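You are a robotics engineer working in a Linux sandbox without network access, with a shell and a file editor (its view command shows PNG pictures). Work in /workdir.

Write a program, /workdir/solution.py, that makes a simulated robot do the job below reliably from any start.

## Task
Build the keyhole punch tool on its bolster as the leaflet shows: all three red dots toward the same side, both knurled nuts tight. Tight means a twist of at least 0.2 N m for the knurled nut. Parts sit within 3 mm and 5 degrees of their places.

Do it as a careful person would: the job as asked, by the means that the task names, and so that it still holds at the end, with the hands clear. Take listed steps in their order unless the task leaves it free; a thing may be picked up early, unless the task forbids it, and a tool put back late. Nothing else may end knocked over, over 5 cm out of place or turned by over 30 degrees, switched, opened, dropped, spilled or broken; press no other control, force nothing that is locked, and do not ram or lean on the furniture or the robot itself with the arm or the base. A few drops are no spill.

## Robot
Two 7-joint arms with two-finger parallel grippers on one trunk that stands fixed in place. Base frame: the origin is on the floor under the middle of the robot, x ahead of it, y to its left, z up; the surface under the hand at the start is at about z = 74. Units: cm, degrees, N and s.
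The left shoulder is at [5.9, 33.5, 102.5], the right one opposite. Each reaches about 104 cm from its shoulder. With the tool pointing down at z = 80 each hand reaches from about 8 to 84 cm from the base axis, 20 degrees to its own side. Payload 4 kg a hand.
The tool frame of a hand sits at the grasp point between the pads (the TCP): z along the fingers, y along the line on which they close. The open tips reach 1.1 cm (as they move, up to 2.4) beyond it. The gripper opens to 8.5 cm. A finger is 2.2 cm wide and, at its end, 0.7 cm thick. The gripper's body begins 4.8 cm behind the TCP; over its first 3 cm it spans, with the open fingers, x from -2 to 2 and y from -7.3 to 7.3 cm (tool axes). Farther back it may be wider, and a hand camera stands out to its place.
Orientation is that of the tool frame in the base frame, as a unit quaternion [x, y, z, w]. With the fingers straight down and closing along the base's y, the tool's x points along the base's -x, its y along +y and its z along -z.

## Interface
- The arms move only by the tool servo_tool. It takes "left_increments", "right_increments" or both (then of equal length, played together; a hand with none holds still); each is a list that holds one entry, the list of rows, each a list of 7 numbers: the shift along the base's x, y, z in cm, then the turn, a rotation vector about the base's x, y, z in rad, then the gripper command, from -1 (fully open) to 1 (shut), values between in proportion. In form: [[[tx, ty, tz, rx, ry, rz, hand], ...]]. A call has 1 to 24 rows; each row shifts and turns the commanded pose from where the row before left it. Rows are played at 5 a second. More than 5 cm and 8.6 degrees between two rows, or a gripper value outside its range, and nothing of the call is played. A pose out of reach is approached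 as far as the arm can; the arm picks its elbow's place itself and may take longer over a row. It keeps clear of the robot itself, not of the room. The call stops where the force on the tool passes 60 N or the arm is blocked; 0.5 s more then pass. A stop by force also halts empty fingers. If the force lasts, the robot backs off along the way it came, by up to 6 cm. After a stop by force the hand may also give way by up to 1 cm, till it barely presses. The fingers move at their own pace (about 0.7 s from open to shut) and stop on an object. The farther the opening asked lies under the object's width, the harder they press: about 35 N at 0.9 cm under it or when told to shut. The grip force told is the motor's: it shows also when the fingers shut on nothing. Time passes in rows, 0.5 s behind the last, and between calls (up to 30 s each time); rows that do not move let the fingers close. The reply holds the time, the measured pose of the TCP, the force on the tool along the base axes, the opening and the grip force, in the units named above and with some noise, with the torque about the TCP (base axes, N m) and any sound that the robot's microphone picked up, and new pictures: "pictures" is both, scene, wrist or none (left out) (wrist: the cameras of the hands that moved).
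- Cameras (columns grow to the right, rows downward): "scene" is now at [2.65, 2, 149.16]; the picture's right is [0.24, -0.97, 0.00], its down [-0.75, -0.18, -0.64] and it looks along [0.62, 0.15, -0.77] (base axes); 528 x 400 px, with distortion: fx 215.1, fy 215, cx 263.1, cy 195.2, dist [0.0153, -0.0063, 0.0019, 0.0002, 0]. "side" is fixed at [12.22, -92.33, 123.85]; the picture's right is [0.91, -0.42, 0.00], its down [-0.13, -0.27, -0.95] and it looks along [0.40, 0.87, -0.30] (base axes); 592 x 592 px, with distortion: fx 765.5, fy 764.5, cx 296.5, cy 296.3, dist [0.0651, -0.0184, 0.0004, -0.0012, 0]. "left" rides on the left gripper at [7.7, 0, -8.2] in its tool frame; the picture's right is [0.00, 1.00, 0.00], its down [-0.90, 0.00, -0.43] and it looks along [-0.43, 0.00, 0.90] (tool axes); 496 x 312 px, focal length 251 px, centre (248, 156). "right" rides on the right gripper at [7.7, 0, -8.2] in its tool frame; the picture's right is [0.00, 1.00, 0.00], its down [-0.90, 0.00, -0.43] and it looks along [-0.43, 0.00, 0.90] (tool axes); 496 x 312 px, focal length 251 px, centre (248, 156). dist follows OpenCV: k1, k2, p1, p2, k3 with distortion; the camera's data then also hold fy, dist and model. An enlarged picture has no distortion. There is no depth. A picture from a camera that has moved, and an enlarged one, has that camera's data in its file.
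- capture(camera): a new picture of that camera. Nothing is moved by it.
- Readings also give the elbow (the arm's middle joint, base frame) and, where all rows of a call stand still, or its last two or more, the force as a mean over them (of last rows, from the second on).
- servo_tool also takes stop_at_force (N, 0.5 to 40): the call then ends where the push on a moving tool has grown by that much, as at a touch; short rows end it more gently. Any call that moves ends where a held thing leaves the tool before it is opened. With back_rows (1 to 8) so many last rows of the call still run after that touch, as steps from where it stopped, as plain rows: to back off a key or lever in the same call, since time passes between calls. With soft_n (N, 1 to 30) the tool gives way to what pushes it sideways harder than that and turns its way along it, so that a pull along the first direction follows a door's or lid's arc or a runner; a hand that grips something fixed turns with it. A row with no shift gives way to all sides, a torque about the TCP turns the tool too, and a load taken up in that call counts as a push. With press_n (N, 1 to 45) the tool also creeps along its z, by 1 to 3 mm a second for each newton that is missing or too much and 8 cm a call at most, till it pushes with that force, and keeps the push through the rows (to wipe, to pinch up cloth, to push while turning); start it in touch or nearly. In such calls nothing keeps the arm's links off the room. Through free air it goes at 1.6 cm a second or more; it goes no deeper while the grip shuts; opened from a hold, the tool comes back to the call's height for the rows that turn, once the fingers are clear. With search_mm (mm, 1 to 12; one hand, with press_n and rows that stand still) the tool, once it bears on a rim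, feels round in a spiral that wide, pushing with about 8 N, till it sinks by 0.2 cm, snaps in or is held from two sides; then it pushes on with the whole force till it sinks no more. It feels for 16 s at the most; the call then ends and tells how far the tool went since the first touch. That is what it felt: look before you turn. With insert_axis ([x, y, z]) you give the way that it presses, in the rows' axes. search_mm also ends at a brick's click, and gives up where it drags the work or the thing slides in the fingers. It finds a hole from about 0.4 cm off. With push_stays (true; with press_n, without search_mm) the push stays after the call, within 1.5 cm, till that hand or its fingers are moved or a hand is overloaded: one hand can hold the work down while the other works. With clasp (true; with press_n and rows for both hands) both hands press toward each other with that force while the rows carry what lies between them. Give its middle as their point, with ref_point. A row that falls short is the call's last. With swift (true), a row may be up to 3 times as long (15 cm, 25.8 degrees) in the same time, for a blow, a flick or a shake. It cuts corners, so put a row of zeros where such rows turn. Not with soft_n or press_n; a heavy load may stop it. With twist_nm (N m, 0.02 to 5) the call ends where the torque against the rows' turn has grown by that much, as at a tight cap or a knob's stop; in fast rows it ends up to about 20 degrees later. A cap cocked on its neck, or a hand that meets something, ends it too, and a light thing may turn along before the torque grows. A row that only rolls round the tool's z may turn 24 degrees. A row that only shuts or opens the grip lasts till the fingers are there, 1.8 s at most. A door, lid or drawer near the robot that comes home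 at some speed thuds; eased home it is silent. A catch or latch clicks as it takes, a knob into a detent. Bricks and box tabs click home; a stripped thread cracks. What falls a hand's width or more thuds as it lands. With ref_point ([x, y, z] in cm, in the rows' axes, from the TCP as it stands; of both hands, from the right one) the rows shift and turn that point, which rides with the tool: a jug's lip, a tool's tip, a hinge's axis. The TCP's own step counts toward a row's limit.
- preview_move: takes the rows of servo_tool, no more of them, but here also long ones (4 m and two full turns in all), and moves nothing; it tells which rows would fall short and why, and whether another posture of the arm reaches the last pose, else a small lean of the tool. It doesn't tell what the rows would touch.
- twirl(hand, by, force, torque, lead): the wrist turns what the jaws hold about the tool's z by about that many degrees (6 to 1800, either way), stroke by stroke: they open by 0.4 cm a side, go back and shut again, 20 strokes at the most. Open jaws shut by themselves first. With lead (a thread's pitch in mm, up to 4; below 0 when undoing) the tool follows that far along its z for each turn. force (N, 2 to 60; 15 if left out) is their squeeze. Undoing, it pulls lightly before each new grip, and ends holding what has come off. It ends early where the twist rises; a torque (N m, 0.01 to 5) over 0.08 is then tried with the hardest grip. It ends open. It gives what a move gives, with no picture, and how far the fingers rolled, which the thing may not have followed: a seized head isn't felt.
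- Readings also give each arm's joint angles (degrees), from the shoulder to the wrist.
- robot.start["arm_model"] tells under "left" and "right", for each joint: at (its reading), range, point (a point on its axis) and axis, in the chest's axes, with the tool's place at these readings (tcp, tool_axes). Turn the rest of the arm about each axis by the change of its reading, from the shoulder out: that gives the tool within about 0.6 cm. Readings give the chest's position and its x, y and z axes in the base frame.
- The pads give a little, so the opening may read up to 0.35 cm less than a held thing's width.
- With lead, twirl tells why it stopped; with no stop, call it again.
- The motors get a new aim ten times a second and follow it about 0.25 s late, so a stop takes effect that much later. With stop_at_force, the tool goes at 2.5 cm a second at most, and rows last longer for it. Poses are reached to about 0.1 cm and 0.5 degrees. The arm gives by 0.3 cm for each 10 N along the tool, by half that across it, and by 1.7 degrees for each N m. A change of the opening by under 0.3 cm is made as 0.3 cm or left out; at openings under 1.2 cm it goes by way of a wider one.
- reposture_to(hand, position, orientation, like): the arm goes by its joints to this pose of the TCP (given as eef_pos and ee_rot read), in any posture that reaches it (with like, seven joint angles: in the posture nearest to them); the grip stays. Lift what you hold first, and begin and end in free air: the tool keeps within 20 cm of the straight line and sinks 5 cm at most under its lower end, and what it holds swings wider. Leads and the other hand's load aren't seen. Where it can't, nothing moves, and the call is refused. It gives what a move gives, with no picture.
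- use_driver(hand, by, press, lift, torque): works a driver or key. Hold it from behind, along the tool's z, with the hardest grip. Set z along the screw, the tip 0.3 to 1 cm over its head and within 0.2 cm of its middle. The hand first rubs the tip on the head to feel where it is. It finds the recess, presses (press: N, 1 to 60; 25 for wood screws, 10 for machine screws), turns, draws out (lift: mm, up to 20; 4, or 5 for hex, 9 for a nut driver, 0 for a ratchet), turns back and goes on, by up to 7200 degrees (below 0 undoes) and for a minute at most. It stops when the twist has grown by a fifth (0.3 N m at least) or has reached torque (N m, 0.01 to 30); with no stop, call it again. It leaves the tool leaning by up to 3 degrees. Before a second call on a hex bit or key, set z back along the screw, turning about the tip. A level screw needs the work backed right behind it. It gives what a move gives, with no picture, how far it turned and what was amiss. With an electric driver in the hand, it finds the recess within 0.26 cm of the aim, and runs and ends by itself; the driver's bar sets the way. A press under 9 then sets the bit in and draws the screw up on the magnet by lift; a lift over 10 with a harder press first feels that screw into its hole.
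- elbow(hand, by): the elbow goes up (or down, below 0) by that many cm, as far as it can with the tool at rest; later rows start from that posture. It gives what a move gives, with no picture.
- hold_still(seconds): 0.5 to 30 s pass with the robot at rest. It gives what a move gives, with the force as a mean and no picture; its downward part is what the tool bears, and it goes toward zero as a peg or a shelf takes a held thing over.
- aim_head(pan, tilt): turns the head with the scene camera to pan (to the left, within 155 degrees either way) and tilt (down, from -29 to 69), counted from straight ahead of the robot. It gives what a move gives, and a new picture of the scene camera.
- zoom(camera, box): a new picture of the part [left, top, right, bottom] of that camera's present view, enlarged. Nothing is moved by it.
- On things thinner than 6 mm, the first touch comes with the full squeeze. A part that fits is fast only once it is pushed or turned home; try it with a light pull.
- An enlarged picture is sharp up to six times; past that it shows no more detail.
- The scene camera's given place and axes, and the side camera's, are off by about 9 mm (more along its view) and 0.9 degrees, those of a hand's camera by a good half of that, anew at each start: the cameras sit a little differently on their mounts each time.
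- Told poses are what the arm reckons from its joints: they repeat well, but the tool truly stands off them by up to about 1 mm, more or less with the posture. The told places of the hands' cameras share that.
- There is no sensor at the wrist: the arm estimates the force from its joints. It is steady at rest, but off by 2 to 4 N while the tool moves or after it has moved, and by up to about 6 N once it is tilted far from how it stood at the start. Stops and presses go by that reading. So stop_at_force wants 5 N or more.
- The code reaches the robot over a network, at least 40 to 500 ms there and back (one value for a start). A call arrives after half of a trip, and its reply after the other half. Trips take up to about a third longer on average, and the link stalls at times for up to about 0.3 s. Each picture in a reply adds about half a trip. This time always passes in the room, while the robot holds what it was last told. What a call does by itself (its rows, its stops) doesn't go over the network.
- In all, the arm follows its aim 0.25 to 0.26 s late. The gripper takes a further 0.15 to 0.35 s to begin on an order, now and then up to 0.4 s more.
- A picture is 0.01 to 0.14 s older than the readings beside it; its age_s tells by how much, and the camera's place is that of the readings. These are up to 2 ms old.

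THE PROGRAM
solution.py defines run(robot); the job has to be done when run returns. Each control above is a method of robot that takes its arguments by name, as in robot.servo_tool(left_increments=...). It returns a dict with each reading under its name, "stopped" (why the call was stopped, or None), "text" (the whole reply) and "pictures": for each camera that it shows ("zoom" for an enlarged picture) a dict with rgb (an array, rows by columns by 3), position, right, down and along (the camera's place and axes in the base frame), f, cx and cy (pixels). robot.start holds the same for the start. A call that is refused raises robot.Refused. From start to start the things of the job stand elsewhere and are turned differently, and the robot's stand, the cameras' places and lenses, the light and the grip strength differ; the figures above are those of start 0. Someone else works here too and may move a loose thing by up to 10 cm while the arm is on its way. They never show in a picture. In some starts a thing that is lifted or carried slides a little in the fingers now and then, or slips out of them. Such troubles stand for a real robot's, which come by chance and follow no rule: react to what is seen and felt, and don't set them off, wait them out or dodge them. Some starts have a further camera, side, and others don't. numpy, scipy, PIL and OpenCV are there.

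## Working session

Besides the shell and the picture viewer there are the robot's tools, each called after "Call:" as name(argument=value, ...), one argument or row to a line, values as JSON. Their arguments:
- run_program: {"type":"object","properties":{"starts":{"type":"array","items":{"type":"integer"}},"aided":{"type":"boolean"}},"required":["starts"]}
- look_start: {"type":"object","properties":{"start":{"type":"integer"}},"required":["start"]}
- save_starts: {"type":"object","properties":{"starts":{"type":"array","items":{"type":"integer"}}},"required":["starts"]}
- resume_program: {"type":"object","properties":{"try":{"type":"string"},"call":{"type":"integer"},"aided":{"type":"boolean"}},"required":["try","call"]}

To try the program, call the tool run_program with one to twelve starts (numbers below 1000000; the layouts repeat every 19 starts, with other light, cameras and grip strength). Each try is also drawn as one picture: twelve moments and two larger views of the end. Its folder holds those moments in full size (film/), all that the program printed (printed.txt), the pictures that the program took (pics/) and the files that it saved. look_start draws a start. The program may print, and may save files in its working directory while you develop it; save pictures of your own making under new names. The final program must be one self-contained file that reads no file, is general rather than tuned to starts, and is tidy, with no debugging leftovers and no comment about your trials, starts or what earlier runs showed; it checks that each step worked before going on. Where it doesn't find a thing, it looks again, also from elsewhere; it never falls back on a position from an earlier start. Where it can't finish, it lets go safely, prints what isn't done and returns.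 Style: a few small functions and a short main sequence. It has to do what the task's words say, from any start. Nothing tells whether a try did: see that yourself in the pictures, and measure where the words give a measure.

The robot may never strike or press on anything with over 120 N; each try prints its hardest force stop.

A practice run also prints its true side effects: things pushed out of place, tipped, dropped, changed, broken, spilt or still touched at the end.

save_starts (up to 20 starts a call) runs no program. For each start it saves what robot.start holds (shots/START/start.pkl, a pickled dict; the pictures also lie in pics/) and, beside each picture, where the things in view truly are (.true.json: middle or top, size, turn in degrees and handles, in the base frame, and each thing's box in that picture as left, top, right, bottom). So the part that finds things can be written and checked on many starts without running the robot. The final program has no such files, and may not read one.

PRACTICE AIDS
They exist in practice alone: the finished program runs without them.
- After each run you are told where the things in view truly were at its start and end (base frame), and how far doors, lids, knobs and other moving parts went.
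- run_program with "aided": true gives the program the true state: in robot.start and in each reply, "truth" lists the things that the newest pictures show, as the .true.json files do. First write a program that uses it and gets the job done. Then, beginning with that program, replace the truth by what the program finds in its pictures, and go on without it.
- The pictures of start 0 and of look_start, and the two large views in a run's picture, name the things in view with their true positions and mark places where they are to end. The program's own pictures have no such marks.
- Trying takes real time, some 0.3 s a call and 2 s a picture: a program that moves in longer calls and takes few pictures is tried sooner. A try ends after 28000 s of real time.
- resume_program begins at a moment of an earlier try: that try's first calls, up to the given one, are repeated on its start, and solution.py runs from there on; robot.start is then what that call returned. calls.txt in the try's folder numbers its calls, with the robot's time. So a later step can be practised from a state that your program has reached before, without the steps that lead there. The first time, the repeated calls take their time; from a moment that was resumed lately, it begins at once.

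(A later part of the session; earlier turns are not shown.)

Call:
run_program(
  starts=[48,49,50,51,52,53,54,55,56,57],
)

```text
start 48: the program ran to its end; ended at 1370 s after 382 calls; force stops 0; side effects: none; picture: runs/036_start48/film.png
truly, at the start (base frame, cm): keyhole die middle [56.5, -17.7, 77.9], turned -91.0 degrees; keyhole punch middle [52.0, -20.6, 76.5], turned 2.0 degrees; stripper plate middle [48.9, 34.6, 74.4], turned -135.0 degrees; punch plate middle [69.8, 34.8, 75.9], turned 42.0 degrees; shank plate middle [47.9, 16.0, 75.9], turned 151.0 degrees; guide pillar middle [71.0, -6.2, 79.0], turned -91.0 degrees; round die middle [56.6, -6.1, 77.9], turned -91.0 degrees; stock guide middle [44.4, 6.2, 74.5], turned 52.0 degrees; die spring middle [63.8, -6.1, 78.3], turned -91.0 degrees; round punch middle [79.7, 7.9, 76.5], turned -159.0 degrees; guide pillar middle [70.9, -12.0, 79.0], turned -91.0 degrees; round die middle [56.5, -11.9, 77.9], turned -91.0 degrees; stock guide middle [84.3, -23.8, 74.5], turned 66.0 degrees; die spring middle [63.7, -11.9, 78.3], turned -91.0 degrees; round punch middle [45.8, -10.5, 76.5], turned -126.0 degrees; knurled nut middle [56.4, -23.5, 77.4], turned -91.0 degrees
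truly, at the end (base frame, cm): keyhole die middle [63.0, 9.5, 76.5], turned -90.0 degrees; keyhole punch middle [63.0, 9.5, 80.9], turned -90.0 degrees; stripper plate middle [63.1, 9.4, 78.3], turned 90.0 degrees; punch plate middle [63.0, 9.5, 83.6], turned -90.0 degrees; shank plate middle [63.0, 9.6, 85.3], turned 90.0 degrees; guide pillar middle [63.0, 17.7, 79.1], turned -79.0 degrees; round die middle [63.0, 12.7, 76.5], turned -135.0 degrees; stock guide middle [63.0, 14.7, 77.3], turned 90.0 degrees; die spring middle [63.1, 17.7, 80.2], turned -76.0 degrees; round punch middle [63.0, 12.7, 80.9], turned 125.0 degrees; guide pillar middle [63.0, 1.3, 79.1], turned -79.0 degrees; round die middle [63.0, 6.3, 76.5], turned -135.0 degrees; stock guide middle [63.0, 4.3, 77.3], turned 90.0 degrees; die spring middle [63.1, 1.3, 80.2], turned -75.0 degrees; round punch middle [63.0, 6.3, 80.9], turned -156.0 degrees; knurled nut middle [63.0, 4.3, 84.8], turned -95.0 degrees
A nut is tight, at about 0.21 N m.
A nut is tight, at about 0.22 N m.

start 49: the program ran to its end; ended at 4728 s after 1187 calls; force stops 0; side effects: none; picture: runs/036_start49/film.png
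truly, at the start (base frame, cm): keyhole die middle [56.2, -32.8, 77.9], turned -88.0 degrees; keyhole punch middle [81.4, 2.6, 76.5], turned 154.0 degrees; stripper plate middle [43.4, 14.9, 74.4], turned -142.0 degrees; punch plate middle [74.2, 27.7, 75.9], turned -116.0 degrees; shank plate middle [60.8, 21.3, 75.9], turned -67.0 degrees; guide pillar middle [70.2, -20.7, 79.0], turned -88.0 degrees; round die middle [55.8, -21.2, 77.9], turned -88.0 degrees; stock guide middle [80.7, -17.4, 74.5], turned 146.0 degrees; die spring middle [63.0, -20.9, 78.3], turned -88.0 degrees; round punch middle [46.3, -24.9, 76.5], turned 93.0 degrees; guide pillar middle [70.4, -26.5, 79.0], turned -88.0 degrees; round die middle [56.0, -27.0, 77.9], turned -88.0 degrees; stock guide middle [73.6, -2.6, 74.5], turned -23.0 degrees; die spring middle [63.2, -26.7, 78.3], turned -88.0 degrees; round punch middle [82.2, -2.5, 76.5], turned 10.0 degrees; knurled nut middle [56.4, -38.6, 77.4], turned -88.0 degrees
truly, at the end (base frame, cm): keyhole die middle [63.0, -0.5, 76.5], turned -90.0 degrees; keyhole punch middle [63.2, -0.6, 80.9], turned -91.0 degrees; stripper plate middle [63.1, -0.5, 78.3], turned -90.0 degrees; punch plate middle [63.1, -0.6, 83.6], turned 89.0 degrees; shank plate middle [63.2, -0.6, 85.3], turned -91.0 degrees; guide pillar middle [63.1, 7.7, 79.1], turned -79.0 degrees; round die middle [63.0, 2.7, 76.5], turned -15.0 degrees; stock guide middle [63.0, -5.7, 77.3], turned -90.0 degrees; die spring middle [63.2, 7.7, 80.2], turned -72.0 degrees; round punch middle [63.1, -3.8, 80.9], turned 152.0 degrees; guide pillar middle [63.0, -8.7, 79.1], turned -56.0 degrees; round die middle [63.0, -3.7, 76.5], turned 0.0 degrees; stock guide middle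 [63.0, 4.7, 77.3], turned -90.0 degrees; die spring middle [63.1, -8.8, 80.2], turned -61.0 degrees; round punch middle [63.2, 2.6, 80.9], turned 69.0 degrees; knurled nut middle [63.1, -5.8, 84.8], turned -82.0 degrees
Trying again, as the keyhole die is not where it was seen.
Trying again, as a nut does not get tight.
Trying again, as a nut does not get tight.
A nut is tight, at about 0.23 N m.
Trying again, as a nut does not get tight.
Trying again, as a nut does not get tight.
Trying again, as a nut does not get tight.
Trying again, as a nut does not get tight.
Trying again, as a nut does not get tight.
Trying again, as a nut does not get tight.
Trying again, as a nut does not get tight.
Trying again, as a nut does not get tight.
Trying again, as a nut does not get tight.
Stopped, as fitting a knurled nut does not succeed. Not done: fitting a knurled nut, tightening the nuts, centring the punch plate.

start 50: the program ran to its end; ended at 6544 s after 1690 calls; force stops 0; side effects: none; picture: runs/036_start50/film.png
truly, at the start (base frame, cm): keyhole die middle [54.3, -25.2, 77.9], turned -90.0 degrees; keyhole punch middle [44.0, -24.4, 76.5], turned 30.0 degrees; stripper plate middle [38.4, 27.0, 74.4], turned -141.0 degrees; punch plate middle [57.4, 28.3, 75.9], turned -104.0 degrees; shank plate middle [70.2, 23.7, 75.9], turned -60.0 degrees; guide pillar middle [68.7, -13.6, 79.0], turned -90.0 degrees; round die middle [54.3, -13.6, 77.9], turned -90.0 degrees; stock guide middle [76.5, -9.9, 74.5], turned 155.0 degrees; die spring middle [61.5, -13.6, 78.3], turned -90.0 degrees; round punch middle [74.5, -16.8, 76.5], turned -48.0 degrees; guide pillar middle [68.7, -19.4, 79.0], turned -90.0 degrees; round die middle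 [54.3, -19.4, 77.9], turned -90.0 degrees; stock guide middle [76.1, 5.9, 74.5], turned 115.0 degrees; die spring middle [61.5, -19.4, 78.3], turned -90.0 degrees; round punch middle [41.6, -4.0, 76.5], turned -151.0 degrees; knurled nut middle [54.3, -31.0, 77.4], turned -90.0 degrees
truly, at the end (base frame, cm): keyhole die middle [58.0, 4.6, 76.5], turned -90.0 degrees; keyhole punch middle [58.2, 4.4, 80.9], turned -91.0 degrees; stripper plate middle [58.1, 4.5, 78.3], turned 90.0 degrees; punch plate middle [58.1, 4.4, 83.6], turned 89.0 degrees; shank plate middle [58.1, 4.3, 85.3], turned -91.0 degrees; guide pillar middle [58.1, 12.7, 79.1], turned -56.0 degrees; round die middle [58.0, 7.7, 76.5], turned -15.0 degrees; stock guide middle [58.0, -0.7, 77.3], turned 90.0 degrees; die spring middle [58.2, 12.7, 80.2], turned -56.0 degrees; round punch middle [58.1, 1.2, 80.9], turned 27.0 degrees; guide pillar middle [58.1, -3.7, 79.1], turned -79.0 degrees; round die middle [58.0, 1.3, 76.5], turned -15.0 degrees; stock guide middle [58.0, 9.7, 77.3], turned 90.0 degrees; die spring middle [58.1, -3.8, 80.2], turned -76.0 degrees; round punch middle [58.2, 7.6, 80.9], turned 178.0 degrees; knurled nut middle [58.1, -0.8, 84.8], turned -56.0 degrees
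Trying again, as a nut does not get tight.
Trying again, as a nut does not get tight.
Trying again, as a nut does not get tight.
Trying again, as a nut does not get tight.
Trying again, as a nut does not get tight.
Trying again, as a nut does not get tight.
Trying again, as a nut does not get tight.
Trying again, as a nut does not get tight.
Trying again, as a nut does not get tight.
Trying again, as a nut does not get tight.
Trying again, as a nut does not get tight.
Stopped, as a knurled nut is not to be found. Not done: fitting a knurled nut, tightening the nuts, centring the punch plate.

start 51: the program ran to its end; ended at 1237 s after 385 calls; force stops 0; side effects: none; picture: runs/036_start51/film.png
truly, at the start (base frame, cm): keyhole die middle [59.3, -35.2, 77.9], turned -90.0 degrees; keyhole punch middle [63.1, -46.0, 76.5], turned -83.0 degrees; stripper plate middle [38.7, 11.3, 74.4], turned -125.0 degrees; punch plate middle [67.2, 32.1, 75.9], turned -102.0 degrees; shank plate middle [74.0, 5.2, 75.9], turned 94.0 degrees; guide pillar middle [73.7, -23.6, 79.0], turned -90.0 degrees; round die middle [59.3, -23.6, 77.9], turned -90.0 degrees; stock guide middle [53.3, -7.7, 74.5], turned 7.0 degrees; die spring middle [66.5, -23.6, 78.3], turned -90.0 degrees; round punch middle [88.6, -43.0, 76.5], turned 45.0 degrees; guide pillar middle [73.7, -29.4, 79.0], turned -90.0 degrees; round die middle [59.3, -29.4, 77.9], turned -90.0 degrees; stock guide middle [78.0, -12.4, 74.5], turned -138.0 degrees; die spring middle [66.5, -29.4, 78.3], turned -90.0 degrees; round punch middle [51.3, -18.8, 76.5], turned 91.0 degrees; knurled nut middle [59.3, -41.0, 77.4], turned -90.0 degrees
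truly, at the end (base frame, cm): keyhole die middle [63.0, -5.4, 76.5], turned -90.0 degrees; keyhole punch middle [63.0, -5.5, 80.9], turned -90.0 degrees; stripper plate middle [63.0, -5.5, 78.3], turned -90.0 degrees; punch plate middle [62.9, -5.5, 83.6], turned 90.0 degrees; shank plate middle [62.9, -5.5, 85.3], turned 90.0 degrees; guide pillar middle [63.0, 2.7, 79.1], turned -79.0 degrees; round die middle [63.0, -2.3, 76.5], turned -15.0 degrees; stock guide middle [63.0, -0.2, 77.3], turned 90.0 degrees; die spring middle [63.0, 2.8, 80.2], turned -75.0 degrees; round punch middle [63.0, -8.7, 80.9], turned 135.0 degrees; guide pillar middle [63.0, -13.7, 79.1], turned -79.0 degrees; round die middle [63.0, -8.7, 76.5], turned 0.0 degrees; stock guide middle [63.0, -10.7, 77.3], turned -90.0 degrees; die spring middle [63.0, -13.6, 80.2], turned -76.0 degrees; round punch middle [62.9, -2.3, 80.9], turned 152.0 degrees; knurled nut middle [63.0, -10.7, 84.8], turned -60.0 degrees
A nut is tight, at about 0.22 N m.
A nut is tight, at about 0.22 N m.

start 52: the program ran to its end; ended at 1476 s after 432 calls; force stops 0; side effects: none; picture: runs/036_start52/film.png
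truly, at the start (base frame, cm): keyhole die middle [57.1, -36.2, 77.9], turned -90.0 degrees; keyhole punch middle [46.3, -31.7, 76.5], turned 81.0 degrees; stripper plate middle [65.1, 25.4, 74.4], turned -166.0 degrees; punch plate middle [38.8, 4.0, 75.9], turned -90.0 degrees; shank plate middle [75.9, 10.2, 75.9], turned -85.0 degrees; guide pillar middle [71.5, -24.6, 79.0], turned -90.0 degrees; round die middle [57.1, -24.6, 77.9], turned -90.0 degrees; stock guide middle [45.9, -3.5, 74.5], turned 161.0 degrees; die spring middle [64.3, -24.6, 78.3], turned -90.0 degrees; round punch middle [39.6, -23.3, 76.5], turned 144.0 degrees; guide pillar middle [71.5, -30.4, 79.0], turned -90.0 degrees; round die middle [57.1, -30.4, 77.9], turned -90.0 degrees; stock guide middle [57.2, 13.7, 74.5], turned 65.0 degrees; die spring middle [64.3, -30.4, 78.3], turned -90.0 degrees; round punch middle [48.3, -11.4, 76.5], turned 47.0 degrees; knurled nut middle [57.1, -42.0, 77.4], turned -90.0 degrees
truly, at the end (base frame, cm): keyhole die middle [58.0, -5.5, 76.5], turned -90.0 degrees; keyhole punch middle [58.0, -5.5, 80.9], turned -90.0 degrees; stripper plate middle [58.1, -5.4, 78.3], turned 90.0 degrees; punch plate middle [58.0, -5.5, 83.6], turned -90.0 degrees; shank plate middle [58.1, -5.5, 85.3], turned -89.0 degrees; guide pillar middle [58.0, 2.8, 79.1], turned -79.0 degrees; round die middle [58.0, -2.3, 76.5], turned -15.0 degrees; stock guide middle [58.0, -10.6, 77.3], turned -90.0 degrees; die spring middle [58.1, 2.8, 80.2], turned -75.0 degrees; round punch middle [58.0, -8.7, 80.9], turned -156.0 degrees; guide pillar middle [58.0, -13.6, 79.1], turned -79.0 degrees; round die middle [58.0, -8.7, 76.5], turned 1.0 degrees; stock guide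 middle [58.0, -0.3, 77.3], turned 90.0 degrees; die spring middle [58.1, -13.6, 80.2], turned -75.0 degrees; round punch middle [58.0, -2.3, 80.9], turned 17.0 degrees; knurled nut middle [58.1, -10.7, 84.8], turned -57.0 degrees
Trying again, as the stripper plate is not where it was seen.
A nut is tight, at about 0.21 N m.
A nut is tight, at about 0.23 N m.

start 53: the program ran to its end; ended at 5271 s after 1529 calls; force stops 0; side effects: none; picture: runs/036_start53/film.png
truly, at the start (base frame, cm): keyhole die middle [48.1, -27.0, 77.9], turned -86.0 degrees; keyhole punch middle [69.7, -10.9, 76.5], turned 63.0 degrees; stripper plate middle [35.6, 24.2, 74.4], turned -130.0 degrees; punch plate middle [60.3, 36.0, 75.9], turned 54.0 degrees; shank plate middle [73.9, 17.3, 75.9], turned -69.0 degrees; guide pillar middle [61.5, -14.3, 79.0], turned -86.0 degrees; round die middle [47.2, -15.4, 77.9], turned -86.0 degrees; stock guide middle [45.0, 5.3, 74.5], turned 55.0 degrees; die spring middle [54.3, -14.9, 78.3], turned -86.0 degrees; round punch middle [42.4, -6.2, 76.5], turned 125.0 degrees; guide pillar middle [62.0, -20.1, 79.0], turned -86.0 degrees; round die middle [47.6, -21.2, 77.9], turned -86.0 degrees; stock guide middle [72.7, -1.5, 74.5], turned -167.0 degrees; die spring middle [54.8, -20.6, 78.3], turned -86.0 degrees; round punch middle [74.3, -10.6, 76.5], turned -115.0 degrees; knurled nut middle [48.5, -32.8, 77.4], turned -86.0 degrees
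truly, at the end (base frame, cm): keyhole die middle [58.0, 4.5, 76.5], turned -90.0 degrees; keyhole punch middle [58.1, 4.4, 80.9], turned -91.0 degrees; stripper plate middle [58.1, 4.5, 78.3], turned -90.0 degrees; punch plate middle [58.1, 4.4, 83.6], turned -91.0 degrees; shank plate middle [58.0, 4.4, 85.3], turned -92.0 degrees; guide pillar middle [58.1, 12.7, 79.1], turned -56.0 degrees; round die middle [58.0, 7.8, 76.5], turned -16.0 degrees; stock guide middle [58.0, 9.7, 77.3], turned 90.0 degrees; die spring middle [58.2, 12.7, 80.2], turned -58.0 degrees; round punch middle [58.1, 7.6, 80.9], turned 97.0 degrees; guide pillar middle [58.0, -3.8, 79.1], turned -79.0 degrees; round die middle [58.0, 1.3, 76.5], turned -15.0 degrees; stock guide middle [58.0, -0.7, 77.3], turned -90.0 degrees; die spring middle [58.0, -3.8, 80.2], turned -77.0 degrees; round punch middle [58.0, 1.2, 80.9], turned -36.0 degrees; knurled nut middle [58.0, -0.8, 84.8], turned -98.0 degrees
Trying again, as the keyhole die is not where it was seen.
Trying again, as a nut does not get tight.
Trying again, as a nut does not get tight.
A nut is tight, at about 0.23 N m.
Trying again, as a nut does not get tight.
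Trying again, as a nut does not get tight.
Trying again, as a nut does not get tight.
Trying again, as a nut does not get tight.
Trying again, as a nut does not get tight.
Trying again, as the knurled nut is not where it was seen.
Trying again, as a nut does not get tight.
Trying again, as the fingers met something beside the knurled nut.
Trying again, as a nut does not get tight.
Trying again, as the fingers met something beside the knurled nut.
Stopped, as fitting a knurled nut does not succeed. Not done: fitting a knurled nut, tightening the nuts, centring the punch plate.

start 54: the program ran to its end; ended at 4987 s after 1278 calls; force stops 0; side effects: none; picture: runs/036_start54/film.png
truly, at the start (base frame, cm): keyhole die middle [50.7, -19.0, 77.9], turned -93.0 degrees; keyhole punch middle [73.6, -19.6, 76.5], turned -123.0 degrees; stripper plate middle [49.2, 37.4, 74.4], turned -106.0 degrees; punch plate middle [72.1, 42.5, 75.9], turned -20.0 degrees; shank plate middle [70.7, 21.1, 75.9], turned 80.0 degrees; guide pillar middle [65.7, -8.1, 79.0], turned -93.0 degrees; round die middle [51.3, -7.4, 77.9], turned -93.0 degrees; stock guide middle [43.8, 19.1, 74.5], turned 77.0 degrees; die spring middle [58.5, -7.8, 78.3], turned -93.0 degrees; round punch middle [43.4, -3.4, 76.5], turned 59.0 degrees; guide pillar middle [65.4, -13.9, 79.0], turned -93.0 degrees; round die middle [51.0, -13.2, 77.9], turned -93.0 degrees; stock guide middle [46.6, 10.5, 74.5], turned -33.0 degrees; die spring middle [58.2, -13.6, 78.3], turned -93.0 degrees; round punch middle [48.6, -34.6, 76.5], turned 98.0 degrees; knurled nut middle [50.4, -24.8, 77.4], turned -93.0 degrees
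truly, at the end (base frame, cm): keyhole die middle [58.0, 9.5, 76.5], turned -90.0 degrees; keyhole punch middle [58.0, 9.5, 80.9], turned -89.0 degrees; stripper plate middle [58.1, 9.4, 78.3], turned 90.0 degrees; punch plate middle [58.0, 9.4, 83.6], turned -90.0 degrees; shank plate middle [58.0, 9.4, 85.3], turned 91.0 degrees; guide pillar middle [58.0, 17.7, 79.1], turned -79.0 degrees; round die middle [58.0, 12.7, 76.5], turned -135.0 degrees; stock guide middle [58.0, 14.7, 77.3], turned 90.0 degrees; die spring middle [58.1, 17.6, 80.2], turned -73.0 degrees; round punch middle [58.0, 12.6, 80.9], turned 30.0 degrees; guide pillar middle [58.0, 1.2, 79.1], turned -79.0 degrees; round die middle [58.0, 6.3, 76.5], turned -30.0 degrees; stock guide middle [58.0, 4.3, 77.3], turned -90.0 degrees; die spring middle [58.1, 1.2, 80.2], turned -88.0 degrees; round punch middle [58.0, 6.3, 80.9], turned 173.0 degrees; knurled nut middle [58.0, 4.2, 84.8], turned 163.0 degrees
Trying again, as a nut does not get tight.
Trying again, as a nut does not get tight.
Trying again, as a nut does not get tight.
Trying again, as a nut does not get tight.
Trying again, as a nut does not get tight.
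Trying again, as a nut does not get tight.
Trying again, as a nut does not get tight.
Trying again, as a nut does not get tight.
A nut is tight, at about 0.21 N m.
Trying again, as a nut does not get tight.
A nut is tight, at about 0.20 N m.
A nut is tight, at about 0.20 N m.

start 55: the program ran to its end; ended at 3438 s after 898 calls; force stops 0; side effects: none; picture: runs/036_start55/film.png
truly, at the start (base frame, cm): keyhole die middle [60.1, -25.3, 77.9], turned -86.0 degrees; keyhole punch middle [34.3, -26.7, 76.5], turned -15.0 degrees; stripper plate middle [47.0, 41.6, 74.4], turned -94.0 degrees; punch plate middle [59.4, 32.9, 75.9], turned -94.0 degrees; shank plate middle [70.8, 26.0, 75.9], turned -75.0 degrees; guide pillar middle [73.7, -12.8, 79.0], turned -86.0 degrees; round die middle [59.4, -13.7, 77.9], turned -86.0 degrees; stock guide middle [45.6, 18.6, 74.5], turned 166.0 degrees; die spring middle [66.5, -13.3, 78.3], turned -86.0 degrees; round punch middle [40.3, -20.9, 76.5], turned -170.0 degrees; guide pillar middle [74.1, -18.6, 79.0], turned -86.0 degrees; round die middle [59.7, -19.5, 77.9], turned -86.0 degrees; stock guide middle [73.6, 2.5, 74.5], turned 90.0 degrees; die spring middle [66.9, -19.1, 78.3], turned -86.0 degrees; round punch middle [58.2, -3.9, 76.9], turned -152.0 degrees; knurled nut middle [60.4, -31.1, 77.4], turned -86.0 degrees
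truly, at the end (base frame, cm): keyhole die middle [58.0, 4.5, 76.5], turned -90.0 degrees; keyhole punch middle [58.0, 4.5, 80.9], turned -90.0 degrees; stripper plate middle [58.1, 4.5, 78.3], turned 90.0 degrees; punch plate middle [58.0, 4.5, 83.6], turned 90.0 degrees; shank plate middle [58.1, 4.5, 85.3], turned -90.0 degrees; guide pillar middle [58.0, 12.7, 79.1], turned -56.0 degrees; round die middle [58.0, 7.7, 76.5], turned 70.0 degrees; stock guide middle [58.0, 9.7, 77.3], turned 90.0 degrees; die spring middle [58.1, 12.7, 80.2], turned -58.0 degrees; round punch middle [58.0, 7.6, 80.9], turned 175.0 degrees; guide pillar middle [58.0, -3.7, 79.1], turned -79.0 degrees; round die middle [58.0, 1.3, 76.5], turned -15.0 degrees; stock guide middle [58.0, -0.7, 77.3], turned 90.0 degrees; die spring middle [58.0, -3.7, 80.2], turned -76.0 degrees; round punch middle [58.0, 1.2, 80.9], turned -106.0 degrees; knurled nut middle [58.0, -0.7, 84.8], turned -96.0 degrees
Trying again, as the round die is not where it was seen.
A nut is tight, at about 0.21 N m.
Trying again, as a nut does not get tight.
Trying again, as a nut does not get tight.
A nut is tight, at about 0.30 N m.
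Trying again, as a nut does not get tight.
Trying again, as a nut does not get tight.
Trying again, as a nut does not get tight.
A nut is tight, at about 0.28 N m.
A nut is tight, at about 0.21 N m.

start 56: the program ran to its end; ended at 3859 s after 1045 calls; force stops 0; side effects: none; picture: runs/036_start56/film.png
truly, at the start (base frame, cm): keyhole die middle [52.0, -25.3, 77.9], turned -89.0 degrees; keyhole punch middle [46.9, -30.2, 76.5], turned 59.0 degrees; stripper plate middle [39.0, 5.9, 74.4], turned -81.0 degrees; punch plate middle [41.3, 27.0, 75.9], turned -1.0 degrees; shank plate middle [68.0, 42.6, 75.9], turned 38.0 degrees; guide pillar middle [66.2, -13.4, 79.0], turned -89.0 degrees; round die middle [51.8, -13.7, 77.9], turned -89.0 degrees; stock guide middle [75.5, -6.0, 74.5], turned 87.0 degrees; die spring middle [59.0, -13.5, 78.3], turned -89.0 degrees; round punch middle [77.7, -2.0, 76.5], turned 53.0 degrees; guide pillar middle [66.3, -19.2, 79.0], turned -89.0 degrees; round die middle [51.9, -19.5, 77.9], turned -89.0 degrees; stock guide middle [70.4, 1.8, 74.5], turned -36.0 degrees; die spring middle [59.1, -19.3, 78.3], turned -89.0 degrees; round punch middle [73.9, -9.8, 76.5], turned -59.0 degrees; knurled nut middle [52.1, -31.1, 77.4], turned -89.0 degrees
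truly, at the end (base frame, cm): keyhole die middle [58.0, 4.5, 76.5], turned -90.0 degrees; keyhole punch middle [58.2, 4.7, 80.9], turned -90.0 degrees; stripper plate middle [58.1, 4.6, 78.3], turned -90.0 degrees; punch plate middle [58.2, 4.7, 83.6], turned -90.0 degrees; shank plate middle [58.2, 4.7, 85.3], turned 90.0 degrees; guide pillar middle [58.1, 12.8, 79.1], turned -56.0 degrees; round die middle [58.0, 7.7, 76.5], turned -135.0 degrees; stock guide middle [58.0, -0.6, 77.3], turned 90.0 degrees; die spring middle [58.1, 12.8, 80.2], turned -74.0 degrees; round punch middle [58.2, 7.9, 80.9], turned 99.0 degrees; guide pillar middle [58.1, -3.6, 79.1], turned -79.0 degrees; round die middle [58.0, 1.3, 76.5], turned -15.0 degrees; stock guide middle [58.0, 9.7, 77.3], turned -90.0 degrees; die spring middle [58.1, -3.6, 80.2], turned -75.0 degrees; round punch middle [58.2, 1.5, 80.9], turned 15.0 degrees; knurled nut middle [58.2, -0.5, 84.8], turned -89.0 degrees
A nut is tight, at about 0.20 N m.
Trying again, as a nut does not get tight.
Trying again, as a nut does not get tight.
Trying again, as a nut does not get tight.
Trying again, as a nut does not get tight.
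Trying again, as a nut does not get tight.
Trying again, as a nut does not get tight.
Stopped, as fitting a knurled nut does not succeed. Not done: fitting a knurled nut, tightening the nuts, centring the punch plate.

start 57: the program ran to its end; ended at 1544 s after 458 calls; force stops 0; side effects: none; picture: runs/036_start57/film.png
truly, at the start (base frame, cm): keyhole die middle [58.3, -13.9, 77.9], turned -91.0 degrees; keyhole punch middle [61.1, 14.3, 76.5], turned -141.0 degrees; stripper plate middle [63.6, 43.4, 74.4], turned -82.0 degrees; punch plate middle [75.8, 41.9, 75.9], turned -86.0 degrees; shank plate middle [81.4, 22.4, 75.9], turned -113.0 degrees; guide pillar middle [72.9, -2.6, 79.0], turned -91.0 degrees; round die middle [58.5, -2.3, 77.9], turned -91.0 degrees; stock guide middle [51.4, 37.0, 74.5], turned 137.0 degrees; die spring middle [65.7, -2.4, 78.3], turned -91.0 degrees; round punch middle [79.7, -16.1, 76.5], turned -83.0 degrees; guide pillar middle [72.8, -8.4, 79.0], turned -91.0 degrees; round die middle [58.4, -8.1, 77.9], turned -91.0 degrees; stock guide middle [51.1, 14.4, 74.5], turned 11.0 degrees; die spring middle [65.6, -8.2, 78.3], turned -91.0 degrees; round punch middle [85.5, 11.2, 76.5], turned -31.0 degrees; knurled nut middle [58.2, -19.7, 77.4], turned -91.0 degrees
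truly, at the end (base frame, cm): keyhole die middle [68.0, 14.5, 76.5], turned -90.0 degrees; keyhole punch middle [68.0, 14.5, 80.9], turned -90.0 degrees; stripper plate middle [68.1, 14.5, 78.3], turned 90.0 degrees; punch plate middle [68.0, 14.5, 83.6], turned 90.0 degrees; shank plate middle [68.0, 14.5, 85.3], turned -90.0 degrees; guide pillar middle [68.0, 22.7, 79.1], turned -79.0 degrees; round die middle [68.0, 17.7, 76.5], turned -150.0 degrees; stock guide middle [68.0, 19.7, 77.3], turned 89.0 degrees; die spring middle [68.1, 22.7, 80.2], turned -75.0 degrees; round punch middle [68.0, 11.3, 80.9], turned -24.0 degrees; guide pillar middle [68.0, 6.3, 79.1], turned -79.0 degrees; round die middle [68.0, 11.3, 76.5], turned -150.0 degrees; stock guide middle [68.0, 9.3, 77.3], turned -90.0 degrees; die spring middle [68.1, 6.2, 80.2], turned -90.0 degrees; round punch middle [68.0, 17.7, 80.9], turned -105.0 degrees; knurled nut middle [68.0, 9.3, 84.8], turned -83.0 degrees
Trying again, as a nut does not get tight.
A nut is tight, at about 0.24 N m.
A nut is tight, at about 0.25 N m.
```

```bash
cd /workdir && ls && wc -l src/*.py
```

```text
all_truth.txt
build.sh
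ctx.sh
dev
ed.py
ev.sh
exp_head.py
final.sh
hs.py
lib.py
m1.pkl
m1.py
m2.pkl
m2.py
m3.py
m4.py
m5.py
meas.py
mont.py
mosaic.py
n1.py
n2.py
n3.py
n4.py
pics
prev.npy
q.py
r1.py
r1.sh
runs
s1.py
s2.py
s3.py
s4.py
s5.py
s6.py
s7.py
s8.py
s9.py
shots
showlog.sh
solution.py
src
src_017
src_020
src_036
src_v1
start0
t1.py
t2.py
t3.py
t4.py
t5.py
t6.py
t7.py
t8.py
t9.py
vw.py
  182 src/a_geom.py
  194 src/b_parts.py
  245 src/c_vision.py
  179 src/d_arm.py
  162 src/e_plan.py
  210 src/f_survey.py
  131 src/g_search.py
  406 src/h_steps.py
 1709 total
```

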